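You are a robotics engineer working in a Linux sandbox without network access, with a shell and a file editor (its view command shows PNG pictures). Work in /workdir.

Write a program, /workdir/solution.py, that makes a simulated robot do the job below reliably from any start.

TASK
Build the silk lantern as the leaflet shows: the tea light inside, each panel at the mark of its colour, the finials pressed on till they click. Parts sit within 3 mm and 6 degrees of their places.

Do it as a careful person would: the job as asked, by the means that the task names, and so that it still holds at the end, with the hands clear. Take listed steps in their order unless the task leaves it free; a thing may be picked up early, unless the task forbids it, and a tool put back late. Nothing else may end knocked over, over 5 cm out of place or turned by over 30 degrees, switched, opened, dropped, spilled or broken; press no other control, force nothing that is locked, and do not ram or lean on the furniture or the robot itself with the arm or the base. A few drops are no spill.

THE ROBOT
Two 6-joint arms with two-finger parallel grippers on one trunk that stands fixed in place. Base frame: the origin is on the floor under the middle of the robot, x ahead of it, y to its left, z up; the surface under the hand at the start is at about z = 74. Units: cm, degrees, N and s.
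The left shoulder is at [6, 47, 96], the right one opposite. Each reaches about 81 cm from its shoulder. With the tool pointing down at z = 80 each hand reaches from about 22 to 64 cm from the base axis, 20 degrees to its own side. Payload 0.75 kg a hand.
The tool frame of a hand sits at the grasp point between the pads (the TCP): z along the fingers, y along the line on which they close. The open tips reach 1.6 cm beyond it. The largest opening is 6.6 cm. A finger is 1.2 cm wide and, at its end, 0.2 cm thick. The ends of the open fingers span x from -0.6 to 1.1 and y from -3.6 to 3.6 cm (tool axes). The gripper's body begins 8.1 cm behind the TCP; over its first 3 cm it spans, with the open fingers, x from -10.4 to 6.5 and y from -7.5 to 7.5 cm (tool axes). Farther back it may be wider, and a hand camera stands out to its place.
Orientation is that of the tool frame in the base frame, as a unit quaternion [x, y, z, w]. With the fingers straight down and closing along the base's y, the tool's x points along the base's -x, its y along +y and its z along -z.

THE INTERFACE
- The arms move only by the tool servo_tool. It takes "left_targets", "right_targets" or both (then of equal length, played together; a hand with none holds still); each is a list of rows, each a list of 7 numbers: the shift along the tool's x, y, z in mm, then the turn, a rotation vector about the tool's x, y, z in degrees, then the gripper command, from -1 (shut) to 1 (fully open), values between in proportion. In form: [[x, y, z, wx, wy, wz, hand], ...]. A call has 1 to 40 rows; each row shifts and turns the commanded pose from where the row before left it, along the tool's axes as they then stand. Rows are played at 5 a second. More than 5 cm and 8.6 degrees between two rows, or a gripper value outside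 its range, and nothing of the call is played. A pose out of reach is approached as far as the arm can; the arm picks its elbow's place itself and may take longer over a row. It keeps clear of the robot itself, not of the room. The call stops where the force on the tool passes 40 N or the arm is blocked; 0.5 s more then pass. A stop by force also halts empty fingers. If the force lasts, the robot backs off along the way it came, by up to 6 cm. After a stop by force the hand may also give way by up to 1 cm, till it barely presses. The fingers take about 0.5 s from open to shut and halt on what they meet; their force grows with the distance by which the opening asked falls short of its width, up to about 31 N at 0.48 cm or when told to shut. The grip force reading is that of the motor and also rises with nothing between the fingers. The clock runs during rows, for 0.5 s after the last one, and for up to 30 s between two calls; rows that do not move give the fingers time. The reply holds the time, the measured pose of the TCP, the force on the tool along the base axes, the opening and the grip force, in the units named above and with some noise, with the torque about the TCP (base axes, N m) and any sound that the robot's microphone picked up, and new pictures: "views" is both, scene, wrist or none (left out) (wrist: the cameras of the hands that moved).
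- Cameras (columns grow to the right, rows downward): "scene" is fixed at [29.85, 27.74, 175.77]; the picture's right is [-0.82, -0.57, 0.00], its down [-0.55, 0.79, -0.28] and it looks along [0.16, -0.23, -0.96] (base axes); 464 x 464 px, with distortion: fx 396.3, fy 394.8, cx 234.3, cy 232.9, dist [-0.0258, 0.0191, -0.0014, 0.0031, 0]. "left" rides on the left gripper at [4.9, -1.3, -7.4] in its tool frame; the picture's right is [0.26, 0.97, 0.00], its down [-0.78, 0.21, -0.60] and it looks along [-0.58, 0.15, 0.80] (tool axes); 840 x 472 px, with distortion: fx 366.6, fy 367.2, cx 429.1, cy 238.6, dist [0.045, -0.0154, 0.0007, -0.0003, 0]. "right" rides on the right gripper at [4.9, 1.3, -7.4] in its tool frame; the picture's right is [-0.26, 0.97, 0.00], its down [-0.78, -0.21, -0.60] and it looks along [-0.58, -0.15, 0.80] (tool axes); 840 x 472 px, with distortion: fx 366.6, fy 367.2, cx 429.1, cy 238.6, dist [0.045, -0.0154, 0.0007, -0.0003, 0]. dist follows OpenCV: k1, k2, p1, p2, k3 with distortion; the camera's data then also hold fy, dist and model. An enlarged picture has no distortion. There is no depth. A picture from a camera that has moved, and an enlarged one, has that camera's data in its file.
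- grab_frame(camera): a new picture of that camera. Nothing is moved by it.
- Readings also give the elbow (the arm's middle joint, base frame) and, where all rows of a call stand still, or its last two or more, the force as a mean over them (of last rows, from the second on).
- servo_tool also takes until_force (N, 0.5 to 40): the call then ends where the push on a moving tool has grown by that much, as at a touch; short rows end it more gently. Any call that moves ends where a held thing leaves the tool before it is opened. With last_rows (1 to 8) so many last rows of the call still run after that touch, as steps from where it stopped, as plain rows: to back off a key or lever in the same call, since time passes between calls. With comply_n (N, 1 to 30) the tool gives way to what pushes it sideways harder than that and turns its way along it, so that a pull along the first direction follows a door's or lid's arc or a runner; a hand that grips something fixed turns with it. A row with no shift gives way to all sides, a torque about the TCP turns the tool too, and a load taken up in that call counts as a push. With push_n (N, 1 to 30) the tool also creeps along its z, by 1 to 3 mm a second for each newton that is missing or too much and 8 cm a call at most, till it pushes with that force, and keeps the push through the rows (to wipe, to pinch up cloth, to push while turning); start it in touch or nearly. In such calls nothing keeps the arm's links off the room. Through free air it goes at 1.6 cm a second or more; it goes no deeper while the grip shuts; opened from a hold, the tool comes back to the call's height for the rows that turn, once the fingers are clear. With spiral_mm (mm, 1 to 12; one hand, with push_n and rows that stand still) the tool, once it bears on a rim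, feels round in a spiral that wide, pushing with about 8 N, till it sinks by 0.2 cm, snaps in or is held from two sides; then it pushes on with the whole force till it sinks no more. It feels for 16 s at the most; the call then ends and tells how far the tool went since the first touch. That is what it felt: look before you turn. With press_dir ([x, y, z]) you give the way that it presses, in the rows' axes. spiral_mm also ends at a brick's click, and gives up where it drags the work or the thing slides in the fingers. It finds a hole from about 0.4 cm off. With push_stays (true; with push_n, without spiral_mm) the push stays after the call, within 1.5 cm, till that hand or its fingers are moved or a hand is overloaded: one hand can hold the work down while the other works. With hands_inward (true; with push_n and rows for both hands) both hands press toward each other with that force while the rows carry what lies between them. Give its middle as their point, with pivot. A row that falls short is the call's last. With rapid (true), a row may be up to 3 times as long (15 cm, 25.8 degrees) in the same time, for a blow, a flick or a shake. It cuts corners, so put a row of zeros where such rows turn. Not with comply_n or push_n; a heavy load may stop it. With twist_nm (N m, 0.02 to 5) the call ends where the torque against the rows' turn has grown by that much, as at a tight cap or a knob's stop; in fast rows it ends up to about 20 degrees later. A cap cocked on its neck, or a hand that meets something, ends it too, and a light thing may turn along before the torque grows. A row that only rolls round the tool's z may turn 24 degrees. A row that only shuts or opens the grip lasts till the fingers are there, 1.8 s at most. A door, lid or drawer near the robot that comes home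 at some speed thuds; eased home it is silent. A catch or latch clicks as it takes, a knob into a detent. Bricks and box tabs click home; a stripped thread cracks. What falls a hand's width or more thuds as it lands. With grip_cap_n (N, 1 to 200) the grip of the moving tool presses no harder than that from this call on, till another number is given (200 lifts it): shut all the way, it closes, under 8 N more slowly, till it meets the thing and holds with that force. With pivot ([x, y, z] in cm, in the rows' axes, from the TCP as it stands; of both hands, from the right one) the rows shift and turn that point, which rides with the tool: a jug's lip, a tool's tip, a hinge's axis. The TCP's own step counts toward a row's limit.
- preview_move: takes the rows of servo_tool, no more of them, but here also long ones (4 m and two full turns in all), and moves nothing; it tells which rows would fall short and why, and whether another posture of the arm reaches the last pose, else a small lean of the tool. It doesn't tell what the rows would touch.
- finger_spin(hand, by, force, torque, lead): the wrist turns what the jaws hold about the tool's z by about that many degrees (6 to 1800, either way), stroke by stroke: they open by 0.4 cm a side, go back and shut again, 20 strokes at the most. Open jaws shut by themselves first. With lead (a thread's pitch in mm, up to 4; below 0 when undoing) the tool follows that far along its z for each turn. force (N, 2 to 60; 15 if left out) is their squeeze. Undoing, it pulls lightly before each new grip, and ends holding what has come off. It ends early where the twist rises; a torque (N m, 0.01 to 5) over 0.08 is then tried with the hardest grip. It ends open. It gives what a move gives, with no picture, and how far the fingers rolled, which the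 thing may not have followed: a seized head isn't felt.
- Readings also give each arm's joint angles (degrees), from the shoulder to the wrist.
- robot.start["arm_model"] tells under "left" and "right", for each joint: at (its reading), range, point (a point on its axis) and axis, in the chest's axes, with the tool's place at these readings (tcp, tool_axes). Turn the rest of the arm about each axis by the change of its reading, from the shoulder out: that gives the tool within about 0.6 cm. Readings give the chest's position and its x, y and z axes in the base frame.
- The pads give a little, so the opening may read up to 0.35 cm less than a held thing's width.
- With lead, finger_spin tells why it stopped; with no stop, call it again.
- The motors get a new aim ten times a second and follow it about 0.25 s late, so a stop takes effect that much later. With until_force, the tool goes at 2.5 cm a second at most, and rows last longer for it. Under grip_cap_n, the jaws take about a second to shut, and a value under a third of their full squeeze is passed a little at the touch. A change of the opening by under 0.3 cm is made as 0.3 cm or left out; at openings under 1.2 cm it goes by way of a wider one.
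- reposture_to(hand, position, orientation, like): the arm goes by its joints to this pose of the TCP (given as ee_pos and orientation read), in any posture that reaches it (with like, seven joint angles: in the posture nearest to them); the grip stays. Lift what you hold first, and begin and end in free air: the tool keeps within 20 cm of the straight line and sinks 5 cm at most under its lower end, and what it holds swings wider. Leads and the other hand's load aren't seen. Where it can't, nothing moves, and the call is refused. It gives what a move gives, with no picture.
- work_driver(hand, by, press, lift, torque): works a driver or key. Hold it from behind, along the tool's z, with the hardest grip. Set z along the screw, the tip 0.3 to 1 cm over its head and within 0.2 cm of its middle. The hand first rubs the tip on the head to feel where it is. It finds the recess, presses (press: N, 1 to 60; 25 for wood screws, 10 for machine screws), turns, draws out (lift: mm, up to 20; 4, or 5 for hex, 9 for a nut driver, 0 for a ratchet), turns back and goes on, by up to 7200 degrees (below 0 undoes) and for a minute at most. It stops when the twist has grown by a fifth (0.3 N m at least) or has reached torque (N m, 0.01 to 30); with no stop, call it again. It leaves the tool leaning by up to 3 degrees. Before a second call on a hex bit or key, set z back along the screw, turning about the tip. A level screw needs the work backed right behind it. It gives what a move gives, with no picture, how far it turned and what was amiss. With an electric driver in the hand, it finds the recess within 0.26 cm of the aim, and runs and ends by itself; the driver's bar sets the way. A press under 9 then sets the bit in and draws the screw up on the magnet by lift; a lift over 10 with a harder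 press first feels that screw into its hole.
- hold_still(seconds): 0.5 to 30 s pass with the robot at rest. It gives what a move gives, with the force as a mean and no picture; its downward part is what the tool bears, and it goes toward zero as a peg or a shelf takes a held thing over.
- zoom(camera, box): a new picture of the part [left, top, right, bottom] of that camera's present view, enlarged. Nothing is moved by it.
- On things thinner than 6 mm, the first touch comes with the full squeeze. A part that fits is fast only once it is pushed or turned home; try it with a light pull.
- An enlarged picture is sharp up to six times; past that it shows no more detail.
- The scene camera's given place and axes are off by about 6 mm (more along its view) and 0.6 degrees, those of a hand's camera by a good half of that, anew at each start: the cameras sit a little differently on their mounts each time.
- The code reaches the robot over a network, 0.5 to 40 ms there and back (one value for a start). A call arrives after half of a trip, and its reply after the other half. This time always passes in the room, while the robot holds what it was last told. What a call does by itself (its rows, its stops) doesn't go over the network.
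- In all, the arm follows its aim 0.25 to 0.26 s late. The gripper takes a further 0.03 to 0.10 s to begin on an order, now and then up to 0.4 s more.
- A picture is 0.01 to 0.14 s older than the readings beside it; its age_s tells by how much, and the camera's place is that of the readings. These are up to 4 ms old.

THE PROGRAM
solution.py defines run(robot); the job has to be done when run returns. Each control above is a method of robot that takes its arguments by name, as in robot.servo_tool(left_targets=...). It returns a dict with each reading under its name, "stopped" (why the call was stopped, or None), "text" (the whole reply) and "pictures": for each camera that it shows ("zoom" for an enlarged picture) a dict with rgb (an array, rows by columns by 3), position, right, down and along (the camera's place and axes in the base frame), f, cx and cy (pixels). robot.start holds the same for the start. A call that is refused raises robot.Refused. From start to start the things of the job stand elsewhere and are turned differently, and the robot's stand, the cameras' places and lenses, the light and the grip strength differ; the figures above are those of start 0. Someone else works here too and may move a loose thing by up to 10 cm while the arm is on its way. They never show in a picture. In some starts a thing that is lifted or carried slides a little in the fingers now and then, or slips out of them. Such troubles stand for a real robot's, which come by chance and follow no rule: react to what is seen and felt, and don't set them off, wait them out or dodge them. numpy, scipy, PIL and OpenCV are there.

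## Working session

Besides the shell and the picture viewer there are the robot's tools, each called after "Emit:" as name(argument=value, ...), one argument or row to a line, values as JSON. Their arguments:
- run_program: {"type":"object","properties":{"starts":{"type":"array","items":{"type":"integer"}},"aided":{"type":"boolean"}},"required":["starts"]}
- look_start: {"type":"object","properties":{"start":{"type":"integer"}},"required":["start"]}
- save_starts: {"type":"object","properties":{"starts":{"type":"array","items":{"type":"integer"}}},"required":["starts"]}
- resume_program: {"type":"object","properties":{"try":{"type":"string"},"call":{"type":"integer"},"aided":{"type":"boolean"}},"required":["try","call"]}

Start 0 reads:
t: 0.0
left_ee_pos: [27.85, 8.23, 107.26]
left_orientation: [0.001, 1.0, 0.005, -0.003]
left_wrist_force: [0.4, 0.4, 0.7]
left_torque: [0.04, -0.03, -0.01]
left_finger_gap: 6.6
left_grasp_force: 0.1
left_joint angles: [60.6, 18.4, 0.0, 62.6, 0.1, 99.7, 60.5]
left_elbow: [13.39, 33.81, 122.6]
right_ee_pos: [33.24, -12.18, 98.77]
right_orientation: [0.0, 1.0, -0.004, -0.004]
right_wrist_force: [-1.0, 0.0, -0.6]
right_torque: [0.0, 0.0, -0.01]
right_finger_gap: 6.6
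right_grasp_force: 0.1
right_joint angles: [52.0, 17.5, 0.0, 80.3, 0.0, 82.8, 51.9]
right_elbow: [15.11, -35.4, 122.81]
chest position: [0.01, -0.01, 96.01]
chest axes: [[1.0, 0.0, 0.0], [0.0, 1.0, 0.0], [0.0, 0.0, 1.0]]
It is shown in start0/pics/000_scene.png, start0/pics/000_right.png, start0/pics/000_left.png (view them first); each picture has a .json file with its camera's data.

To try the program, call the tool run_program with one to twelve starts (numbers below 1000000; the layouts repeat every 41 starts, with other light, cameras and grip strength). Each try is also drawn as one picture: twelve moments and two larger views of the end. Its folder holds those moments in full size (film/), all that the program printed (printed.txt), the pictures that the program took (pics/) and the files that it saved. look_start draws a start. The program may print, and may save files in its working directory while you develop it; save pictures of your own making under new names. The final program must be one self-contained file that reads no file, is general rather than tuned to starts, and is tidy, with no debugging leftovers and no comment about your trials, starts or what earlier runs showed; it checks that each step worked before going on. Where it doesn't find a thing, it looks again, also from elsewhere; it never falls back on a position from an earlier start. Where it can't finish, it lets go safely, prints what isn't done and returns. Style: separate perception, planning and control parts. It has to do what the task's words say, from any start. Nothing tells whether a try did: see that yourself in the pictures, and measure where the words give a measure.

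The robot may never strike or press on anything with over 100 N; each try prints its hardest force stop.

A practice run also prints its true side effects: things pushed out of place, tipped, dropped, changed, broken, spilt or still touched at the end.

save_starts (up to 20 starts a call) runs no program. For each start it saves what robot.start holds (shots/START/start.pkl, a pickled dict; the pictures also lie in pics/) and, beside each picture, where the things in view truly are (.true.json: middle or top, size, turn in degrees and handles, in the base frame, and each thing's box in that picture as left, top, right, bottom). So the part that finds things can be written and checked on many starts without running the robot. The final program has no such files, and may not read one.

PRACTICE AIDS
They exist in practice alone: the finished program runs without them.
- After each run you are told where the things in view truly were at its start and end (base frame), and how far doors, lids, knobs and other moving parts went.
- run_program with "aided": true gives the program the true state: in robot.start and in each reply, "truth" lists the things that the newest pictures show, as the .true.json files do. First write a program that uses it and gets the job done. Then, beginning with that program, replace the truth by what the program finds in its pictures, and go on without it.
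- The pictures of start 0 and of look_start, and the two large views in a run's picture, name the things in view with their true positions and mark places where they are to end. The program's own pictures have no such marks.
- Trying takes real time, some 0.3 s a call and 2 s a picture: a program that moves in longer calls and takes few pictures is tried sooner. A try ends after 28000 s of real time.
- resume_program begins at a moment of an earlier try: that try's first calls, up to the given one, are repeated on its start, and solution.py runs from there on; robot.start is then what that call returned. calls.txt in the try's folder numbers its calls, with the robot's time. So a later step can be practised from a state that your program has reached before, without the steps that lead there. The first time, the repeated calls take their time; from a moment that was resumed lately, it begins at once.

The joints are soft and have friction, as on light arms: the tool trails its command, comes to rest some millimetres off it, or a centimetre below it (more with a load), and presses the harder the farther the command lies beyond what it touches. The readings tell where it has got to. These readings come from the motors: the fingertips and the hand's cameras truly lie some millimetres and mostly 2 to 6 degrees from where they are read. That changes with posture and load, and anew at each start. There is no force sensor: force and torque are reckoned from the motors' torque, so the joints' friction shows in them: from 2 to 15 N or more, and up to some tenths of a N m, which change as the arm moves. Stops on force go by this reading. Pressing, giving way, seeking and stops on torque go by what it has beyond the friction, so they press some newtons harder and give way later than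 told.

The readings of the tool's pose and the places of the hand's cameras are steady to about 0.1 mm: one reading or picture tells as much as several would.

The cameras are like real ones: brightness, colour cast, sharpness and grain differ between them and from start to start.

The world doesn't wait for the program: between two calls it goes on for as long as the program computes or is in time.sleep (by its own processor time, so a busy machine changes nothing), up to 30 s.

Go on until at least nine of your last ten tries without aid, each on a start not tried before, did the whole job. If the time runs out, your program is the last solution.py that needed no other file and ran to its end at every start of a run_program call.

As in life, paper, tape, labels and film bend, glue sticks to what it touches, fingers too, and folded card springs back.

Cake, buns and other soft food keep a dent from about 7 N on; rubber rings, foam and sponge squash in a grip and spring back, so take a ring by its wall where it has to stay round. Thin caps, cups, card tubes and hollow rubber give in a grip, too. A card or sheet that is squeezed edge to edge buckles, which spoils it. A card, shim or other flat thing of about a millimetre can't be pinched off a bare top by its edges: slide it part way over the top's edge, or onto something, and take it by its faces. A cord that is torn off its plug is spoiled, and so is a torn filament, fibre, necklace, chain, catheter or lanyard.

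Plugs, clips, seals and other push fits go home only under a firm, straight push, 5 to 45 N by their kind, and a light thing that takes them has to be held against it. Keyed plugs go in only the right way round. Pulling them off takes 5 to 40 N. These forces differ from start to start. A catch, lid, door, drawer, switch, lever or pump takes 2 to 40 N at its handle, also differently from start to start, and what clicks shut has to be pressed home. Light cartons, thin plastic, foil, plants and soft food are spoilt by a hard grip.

```bash
cd /workdir; ls -laR . | head -50; cat start0/pics/*.json; nproc; free -g; python3 -V; pip list 2>/dev/null
```

```text
.:
total 16
drwxr-xr-x  4 agent agent 4096 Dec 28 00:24 .
drwxr-xr-x 22 root  root  4096 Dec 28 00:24 ..
drwxr-xr-x  2 agent agent 4096 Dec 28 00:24 pics
drwxr-xr-x  3 agent agent 4096 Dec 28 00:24 start0

./pics:
total 8
drwxr-xr-x 2 agent agent 4096 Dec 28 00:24 .
drwxr-xr-x 4 agent agent 4096 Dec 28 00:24 ..

./start0:
total 12
drwxr-xr-x 3 agent agent 4096 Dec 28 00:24 .
drwxr-xr-x 4 agent agent 4096 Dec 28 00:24 ..
drwxr-xr-x 2 agent agent 4096 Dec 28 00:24 pics

./start0/pics:
total 1484
drwxr-xr-x 2 agent agent   4096 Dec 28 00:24 .
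drwxr-xr-x 3 agent agent   4096 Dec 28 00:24 ..
-rw-r--r-- 1 agent agent    271 Jan  1  1970 000_left.json
-rw-r--r-- 1 agent agent 570012 Jan  1  1970 000_left.png
-rw-r--r-- 1 agent agent    277 Jan  1  1970 000_right.json
-rw-r--r-- 1 agent agent 561095 Jan  1  1970 000_right.png
-rw-r--r-- 1 agent agent    272 Jan  1  1970 000_scene.json
-rw-r--r-- 1 agent agent 363223 Jan  1  1970 000_scene.png
{"position": [23.07, 6.83, 114.6], "right": [-0.2555, 0.9667, 0.0103], "down": [0.7797, 0.1998, 0.5934], "along": [0.5715, 0.1596, -0.805], "f": 366.6, "cx": 429.1, "cy": 238.6, "fy": 367.2, "dist": [0.045, -0.0154, 0.0007, -0.0003, 0], "model": "radial", "age_s": 0.033}{"position": [28.45, -10.82, 106.17], "right": [0.2548, 0.9669, -0.0109], "down": [0.7799, -0.1988, 0.5936], "along": [0.5718, -0.1597, -0.8047], "f": 366.6, "cx": 429.1, "cy": 238.6, "fy": 367.2, "dist": [0.045, -0.0154, 0.0007, -0.0003, 0], "model": "radial", "age_s": 0.028}{"position": [29.85, 27.74, 175.77], "right": [-0.8185, -0.5745, 0.0], "down": [-0.5516, 0.7858, -0.2798], "along": [0.1608, -0.229, -0.96], "f": 396.3, "cx": 234.3, "cy": 232.9, "fy": 394.8, "dist": [-0.0258, 0.0191, -0.0014, 0.0031, 0], "model": "radial", "age_s": 0.07}2
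               total        used        free      shared  buff/cache   available
Mem:               3           0           3           0           0           3
Swap:              0           0           0
Python 3.13.15
```

View /workdir/start0/pics/000_scene.png

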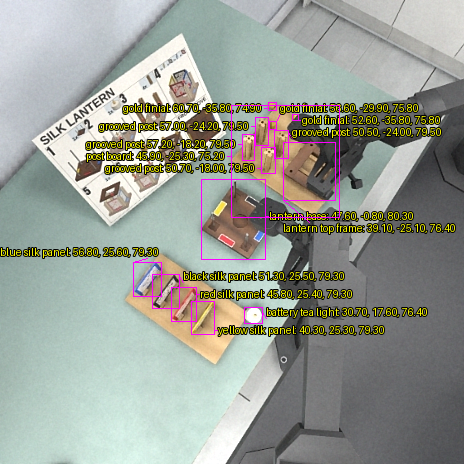

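View /workdir/start0/pics/000_right.png

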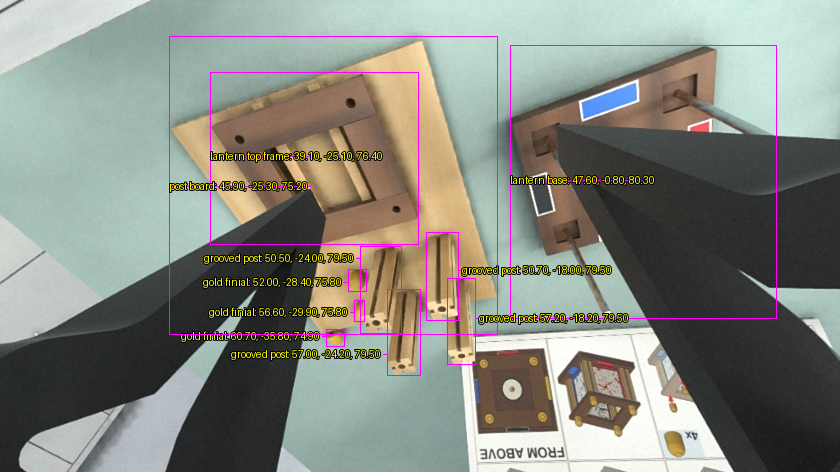

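View /workdir/start0/pics/000_left.png

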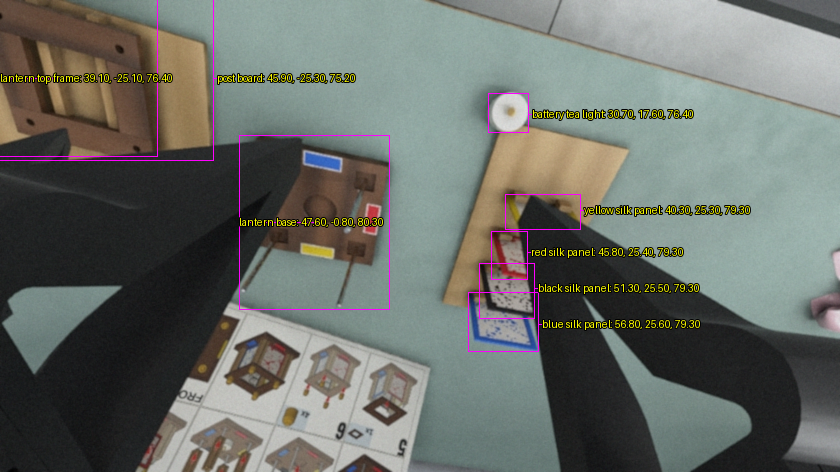

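Emit:
save_starts(
  starts=[0,1,2,3,4,5,6,7,8,9,10,11,12,13,14,15,16,17,18,19],
)

```text
shots/0: start.pkl, pics/000_scene.true.json, pics/000_right.true.json, pics/000_left.true.json
shots/1: start.pkl, pics/000_scene.true.json, pics/000_right.true.json, pics/000_left.true.json
shots/2: start.pkl, pics/000_scene.true.json, pics/000_right.true.json, pics/000_left.true.json
shots/3: start.pkl, pics/000_scene.true.json, pics/000_right.true.json, pics/000_left.true.json
shots/4: start.pkl, pics/000_scene.true.json, pics/000_right.true.json, pics/000_left.true.json
shots/5: start.pkl, pics/000_scene.true.json, pics/000_right.true.json, pics/000_left.true.json
shots/6: start.pkl, pics/000_scene.true.json, pics/000_right.true.json, pics/000_left.true.json
shots/7: start.pkl, pics/000_scene.true.json, pics/000_right.true.json, pics/000_left.true.json
shots/8: start.pkl, pics/000_scene.true.json, pics/000_right.true.json, pics/000_left.true.json
shots/9: start.pkl, pics/000_scene.true.json, pics/000_right.true.json, pics/000_left.true.json
shots/10: start.pkl, pics/000_scene.true.json, pics/000_right.true.json, pics/000_left.true.json
shots/11: start.pkl, pics/000_scene.true.json, pics/000_right.true.json, pics/000_left.true.json
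shots/12: start.pkl, pics/000_scene.true.json, pics/000_right.true.json, pics/000_left.true.json
shots/13: start.pkl, pics/000_scene.true.json, pics/000_right.true.json, pics/000_left.true.json
shots/14: start.pkl, pics/000_scene.true.json, pics/000_right.true.json, pics/000_left.true.json
shots/15: start.pkl, pics/000_scene.true.json, pics/000_right.true.json, pics/000_left.true.json
shots/16: start.pkl, pics/000_scene.true.json, pics/000_right.true.json, pics/000_left.true.json
shots/17: start.pkl, pics/000_scene.true.json, pics/000_right.true.json, pics/000_left.true.json
shots/18: start.pkl, pics/000_scene.true.json, pics/000_right.true.json, pics/000_left.true.json
shots/19: start.pkl, pics/000_scene.true.json, pics/000_right.true.json, pics/000_left.true.json
```

```bash
cd /workdir; python3 -c "
import numpy, scipy, PIL, cv2
print(numpy.__version__, scipy.__version__, PIL.__version__, cv2.__version__)
"; python3 -c "import matplotlib; print(matplotlib.__version__)"; python3 -c "import numba"; which gcc g++ cc; ls /usr/local/lib/python3.13/site-packages
```

```text
2.3.5 1.16.1 12.3.0 4.12.0Traceback (most recent call last):
  File "<string>", line 1, in <module>
    import matplotlib; print(matplotlib.__version__)
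    ^^^^^^^^^^^^^^^^^
ModuleNotFoundError: No module named 'matplotlib'
Traceback (most recent call last):
  File "<string>", line 1, in <module>
    import numba
ModuleNotFoundError: No module named 'numba'
which: no gcc in (/usr/local/sbin:/usr/local/bin:/usr/sbin:/usr/bin:/sbin:/bin)
which: no g++ in (/usr/local/sbin:/usr/local/bin:/usr/sbin:/usr/bin:/sbin:/bin)
which: no cc in (/usr/local/sbin:/usr/local/bin:/usr/sbin:/usr/bin:/sbin:/bin)
```

```bash
cd /workdir; ls -R shots/0; cat shots/0/pics/000_scene.true.json; echo; python3 -c "
import pickle, numpy as np
d=pickle.load(open('shots/0/start.pkl','rb'))
for k,v in d.items():
    if k=='pictures':
        for c,p in v.items():
            print(c,{kk:(vv.shape if kk=='rgb' else vv) for kk,vv in p.items()})
    else: print(k, repr(v))
"
```

```text
shots/0:
pics
start.pkl

shots/0/pics:
000_left.json
000_left.png
000_left.true.json
000_right.json
000_right.png
000_right.true.json
000_scene.json
000_scene.png
000_scene.true.json
{"time_s": 0.0, "things": [{"name": "lantern base", "centre": [47.6, -0.8, 80.3], "size": [14.8, 14.8, 12.6], "yaw": -178.0, "tilt": 0, "foot_top_z": [74.0, 86.6], "box": [201, 179, 265, 259]}, {"name": "grooved post", "centre": [50.7, -18.0, 79.5], "size": [2.2, 2.2, 9.5], "yaw": -92.0, "tilt": 0, "foot_top_z": [74.8, 84.3], "box": [261, 147, 275, 173]}, {"name": "grooved post", "centre": [57.2, -18.2, 79.5], "size": [2.2, 2.2, 9.5], "yaw": -92.0, "tilt": 0, "foot_top_z": [74.8, 84.3], "box": [242, 134, 254, 160]}, {"name": "grooved post", "centre": [50.5, -24.0, 79.5], "size": [2.2, 2.2, 9.5], "yaw": -92.0, "tilt": 0, "foot_top_z": [74.8, 84.3], "box": [274, 130, 288, 158]}, {"name": "grooved post", "centre": [57.0, -24.2, 79.5], "size": [2.2, 2.2, 9.5], "yaw": -92.0, "tilt": 0, "foot_top_z":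 [74.8, 84.3], "box": [255, 117, 268, 145]}, {"name": "battery tea light", "centre": [30.7, 17.6, 76.4], "size": [3.8, 3.8, 3.8], "yaw": 99.0, "tilt": 18, "foot_top_z": [73.9, 78.8], "box": [244, 307, 262, 323]}, {"name": "red silk panel", "centre": [45.8, 25.4, 79.3], "size": [8.5, 0.3, 9.0], "yaw": -89.0, "tilt": 2, "foot_top_z": [74.8, 83.8], "box": [171, 287, 196, 321]}, {"name": "blue silk panel", "centre": [56.8, 25.6, 79.3], "size": [8.5, 0.3, 9.0], "yaw": -89.0, "tilt": 2, "foot_top_z": [74.8, 83.8], "box": [133, 262, 161, 296]}, {"name": "black silk panel", "centre": [51.3, 25.5, 79.3], "size": [8.5, 0.3, 9.0], "yaw": -89.0, "tilt": 2, "foot_top_z": [74.8, 83.8], "box": [152, 274, 179, 308]}, {"name": "yellow silk panel", "centre": [40.3, 25.3, 79.3], "size": [8.5, 0.3, 9.0], "yaw": -89.0, "tilt": 2, "foot_top_z": [74.8, 83.8], "box": [191, 301, 214, 334]}, {"name": "lantern top frame", "centre": [39.1, -25.1, 76.4], "size": [13.2, 13.2, 0.8], "yaw": -92.0, "tilt": 0, "foot_top_z": [76.0, 76.8], "box": [283, 142, 335, 200]}, {"name": "gold finial", "centre": [52.0, -28.4, 75.8], "size": [1.8, 1.8, 2.1], "yaw": 79.0, "tilt": 0, "foot_top_z": [74.8, 76.9]}, {"name": "gold finial", "centre": [56.6, -29.9, 75.8], "size": [1.8, 1.8, 2.1], "yaw": 88.0, "tilt": 0, "foot_top_z": [74.8, 76.9], "box": [269, 121, 276, 129]}, {"name": "gold finial", "centre": [52.6, -35.8, 75.8], "size": [1.8, 1.8, 2.1], "yaw": -164.0, "tilt": 0, "foot_top_z": [74.8, 76.9], "box": [292, 114, 298, 120]}, {"name": "gold finial", "centre": [60.7, -35.8, 74.9], "size": [1.8, 1.8, 2.1], "yaw": -90.0, "tilt": 90, "foot_top_z": [73.6, 76.2], "box": [268, 102, 276, 110]}, {"name": "post board", "centre": [45.9, -25.3, 75.2], "size": [23.0, 28.0, 2.4], "yaw": -92.0, "tilt": 0, "foot_top_z": [74.0, 76.4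], "box": [231, 105, 339, 217]}]}
stopped None
text 't: 0.0\nleft_ee_pos: [27.85, 8.23, 107.26]\nleft_orientation: [0.001, 1.0, 0.005, -0.003]\nleft_wrist_force: [0.4, 0.4, 0.7]\nleft_torque: [0.04, -0.03, -0.01]\nleft_finger_gap: 6.6\nleft_grasp_force: 0.1\nleft_joint angles: [60.6, 18.4, 0.0, 62.6, 0.1, 99.7, 60.5]\nleft_elbow: [13.39, 33.81, 122.6]\nright_ee_pos: [33.24, -12.18, 98.77]\nright_orientation: [0.0, 1.0, -0.004, -0.004]\nright_wrist_force: [-1.0, 0.0, -0.6]\nright_torque: [0.0, 0.0, -0.01]\nright_finger_gap: 6.6\nright_grasp_force: 0.1\nright_joint angles: [52.0, 17.5, 0.0, 80.3, 0.0, 82.8, 51.9]\nright_elbow: [15.11, -35.4, 122.81]\nchest position: [0.01, -0.01, 96.01]\nchest axes: [[1.0, 0.0, 0.0], [0.0, 1.0, 0.0], [0.0, 0.0, 1.0]]'
t 0.0
left_ee_pos [27.85, 8.23, 107.26]
left_orientation [0.001, 1.0, 0.005, -0.003]
left_wrist_force [0.4, 0.4, 0.7]
left_torque [0.04, -0.03, -0.01]
left_finger_gap 6.6
left_grasp_force 0.1
left_joint angles [60.6, 18.4, 0.0, 62.6, 0.1, 99.7, 60.5]
left_elbow [13.39, 33.81, 122.6]
right_ee_pos [33.24, -12.18, 98.77]
right_orientation [0.0, 1.0, -0.004, -0.004]
right_wrist_force [-1.0, 0.0, -0.6]
right_torque [0.0, 0.0, -0.01]
right_finger_gap 6.6
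right_grasp_force 0.1
right_joint angles [52.0, 17.5, 0.0, 80.3, 0.0, 82.8, 51.9]
right_elbow [15.11, -35.4, 122.81]
chest position [0.01, -0.01, 96.01]
chest axes [[1.0, 0.0, 0.0], [0.0, 1.0, 0.0], [0.0, 0.0, 1.0]]
scene {'position': array([ 29.85,  27.74, 175.77]), 'right': array([-0.8185, -0.5745,  0.    ]), 'down': array([-0.5516,  0.7858, -0.2798]), 'along': array([ 0.1608, -0.229 , -0.96  ]), 'f': 396.3, 'cx': 234.3, 'cy': 232.9, 'fy': 394.8, 'dist': array([-0.0258,  0.0191, -0.0014,  0.0031,  0.    ]), 'model': 'radial', 'age_s': 0.07, 'rgb': (464, 464, 3)}
right {'position': array([ 28.45, -10.82, 106.17]), 'right': array([ 0.2548,  0.9669, -0.0109]), 'down': array([ 0.7799, -0.1988,  0.5936]), 'along': array([ 0.5718, -0.1597, -0.8047]), 'f': 366.6, 'cx': 429.1, 'cy': 238.6, 'fy': 367.2, 'dist': array([ 0.045 , -0.0154,  0.0007, -0.0003,  0.    ]), 'model': 'radial', 'age_s': 0.028, 'rgb': (472, 840, 3)}
left {'position': array([ 23.07,   6.83, 114.6 ]), 'right': array([-0.2555,  0.9667,  0.0103]), 'down': array([0.7797, 0.1998, 0.5934]), 'along': array([ 0.5715,  0.1596, -0.805 ]), 'f': 366.6, 'cx': 429.1, 'cy': 238.6, 'fy': 367.2, 'dist': array([ 0.045 , -0.0154,  0.0007, -0.0003,  0.    ]), 'model': 'radial', 'age_s': 0.033, 'rgb': (472, 840, 3)}
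arm_model {'left': {'at': [60.59, 18.42, 0.0, 62.64, 0.07, 99.68, 60.46], 'range': [[-175.0, 175.0], [-104.0, 70.0], [0.0, 0.0], [2.0, 178.0], [-175.0, 175.0], [-105.0, 126.0], [-175.0, 175.0]], 'point': [[6.0, 47.0, -4.81], [6.0, 47.0, 0.0], [6.0, 47.0, 0.0], [13.43, 33.82, 26.58], [23.13, 16.61, 29.69], [27.98, 8.0, 31.25], [27.9, 8.12, 20.77]], 'axis': [[0.0, 0.0, -1.0], [0.8712, 0.491, 0.0], [0.0, 0.0, 0.0], [0.8712, 0.491, 0.0], [-0.485, 0.8606, -0.1555], [0.8712, 0.4908, -0.0012], [0.0073, -0.0106, 0.9999]], 'slides': [False, False, False, False, False, False, False], 'tcp': [27.84, 8.22, 11.28], 'tool_axes': [[-1.0, 0.0016, 0.0065], [0.0017, 0.9999, 0.0106], [-0.0065, 0.0106, -0.9999]]}, 'right': {'at': [51.96, 17.52, 0.0, 80.28, 0.05, 82.83, 51.91], 'range': [[-175.0, 175.0], [-104.0, 70.0], [0.0, 0.0], [2.0, 178.0], [-175.0, 175.0], [-105.0, 126.0], [-175.0, 175.0]], 'point': [[6.0, -47.0, -4.8], [6.0, -47.0, 0.0], [6.0, -47.0, 0.0], [15.06, -35.41, 26.82], [27.27, -19.81, 24.1], [33.38, -12.0, 22.74], [33.3, -12.09, 12.27]], 'axis': [[0.0, 0.0, 1.0], [-0.7876, 0.6162, 0.0], [0.0, 0.0, 0.0], [-0.7876, 0.6162, 0.0], [0.6105, 0.7803, -0.1358], [-0.7875, 0.6163, 0.0009], [-0.0075, -0.0081, -0.9999]], 'slides': [False, False, False, False, False, False, False], 'tcp': [33.24, -12.17, 2.77], 'tool_axes': [[-1.0, 0.0001, 0.0067], [0.0, 1.0, -0.0081], [-0.0067, -0.0081, -0.9999]]}}
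```

Emit:
save_starts(
  starts=[20,21,22,23,24,25,26,27,28,29,30,31,32,33,34,35,36,37,38,39],
)

```text
shots/20: start.pkl, pics/000_scene.true.json, pics/000_right.true.json, pics/000_left.true.json
shots/21: start.pkl, pics/000_scene.true.json, pics/000_right.true.json, pics/000_left.true.json
shots/22: start.pkl, pics/000_scene.true.json, pics/000_right.true.json, pics/000_left.true.json
shots/23: start.pkl, pics/000_scene.true.json, pics/000_right.true.json, pics/000_left.true.json
shots/24: start.pkl, pics/000_scene.true.json, pics/000_right.true.json, pics/000_left.true.json
shots/25: start.pkl, pics/000_scene.true.json, pics/000_right.true.json, pics/000_left.true.json
shots/26: start.pkl, pics/000_scene.true.json, pics/000_right.true.json, pics/000_left.true.json
shots/27: start.pkl, pics/000_scene.true.json, pics/000_right.true.json, pics/000_left.true.json
shots/28: start.pkl, pics/000_scene.true.json, pics/000_right.true.json, pics/000_left.true.json
shots/29: start.pkl, pics/000_scene.true.json, pics/000_right.true.json, pics/000_left.true.json
shots/30: start.pkl, pics/000_scene.true.json, pics/000_right.true.json, pics/000_left.true.json
shots/31: start.pkl, pics/000_scene.true.json, pics/000_right.true.json, pics/000_left.true.json
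shots/32: start.pkl, pics/000_scene.true.json, pics/000_right.true.json, pics/000_left.true.json
shots/33: start.pkl, pics/000_scene.true.json, pics/000_right.true.json, pics/000_left.true.json
shots/34: start.pkl, pics/000_scene.true.json, pics/000_right.true.json, pics/000_left.true.json
shots/35: start.pkl, pics/000_scene.true.json, pics/000_right.true.json, pics/000_left.true.json
shots/36: start.pkl, pics/000_scene.true.json, pics/000_right.true.json, pics/000_left.true.json
shots/37: start.pkl, pics/000_scene.true.json, pics/000_right.true.json, pics/000_left.true.json
shots/38: start.pkl, pics/000_scene.true.json, pics/000_right.true.json, pics/000_left.true.json
shots/39: start.pkl, pics/000_scene.true.json, pics/000_right.true.json, pics/000_left.true.json
```

Emit:
save_starts(
  starts=[40],
)

```text
shots/40: start.pkl, pics/000_scene.true.json, pics/000_right.true.json, pics/000_left.true.json
```

```bash
cd /workdir; mkdir -p tmp; cat > tmp/sheet.py <<'E'
import pickle, numpy as np, cv2, json
for part in range(4):
    ims=[]
    for s in range(part*12, min(part*12+12,41)):
        d=pickle.load(open(f'shots/{s}/start.pkl','rb'))
        im=d['scene']['rgb'][:,:,::-1].copy()
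        cv2.putText(im,str(s),(5,25),0,0.9,(0,0,255),2)
        ims.append(im)
    while len(ims)<12: ims.append(np.zeros_like(ims[0]))
    print([i.shape for i in ims])
    cv2.imwrite(f'tmp/sheet{part}.png',np.vstack([np.hstack(ims[i*4:i*4+4]) for i in range(3)]))
E
python3 tmp/sheet.py
```

```text
Traceback (most recent call last):
  File "/workdir/tmp/sheet.py", line 6, in <module>
    im=d['scene']['rgb'][:,:,::-1].copy()
       ~^^^^^^^^^
KeyError: 'scene'
```

```bash
cd /workdir; sed -i "s/d\['scene'\]/d['pictures']['scene']/" tmp/sheet.py; python3 tmp/sheet.py
```

```text
[(464, 464, 3), (464, 464, 3), (464, 464, 3), (464, 464, 3), (464, 464, 3), (464, 464, 3), (464, 464, 3), (464, 464, 3), (464, 464, 3), (464, 464, 3), (464, 464, 3), (464, 464, 3)]
[(464, 464, 3), (464, 464, 3), (464, 464, 3), (464, 464, 3), (464, 464, 3), (464, 464, 3), (464, 464, 3), (464, 464, 3), (464, 464, 3), (464, 464, 3), (464, 464, 3), (464, 464, 3)]
[(464, 464, 3), (464, 464, 3), (464, 464, 3), (464, 464, 3), (464, 464, 3), (464, 464, 3), (464, 464, 3), (464, 464, 3), (464, 464, 3), (464, 464, 3), (464, 464, 3), (464, 464, 3)]
[(464, 464, 3), (464, 464, 3), (464, 464, 3), (464, 464, 3), (464, 464, 3), (464, 464, 3), (464, 464, 3), (464, 464, 3), (464, 464, 3), (464, 464, 3), (464, 464, 3), (464, 464, 3)]
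```

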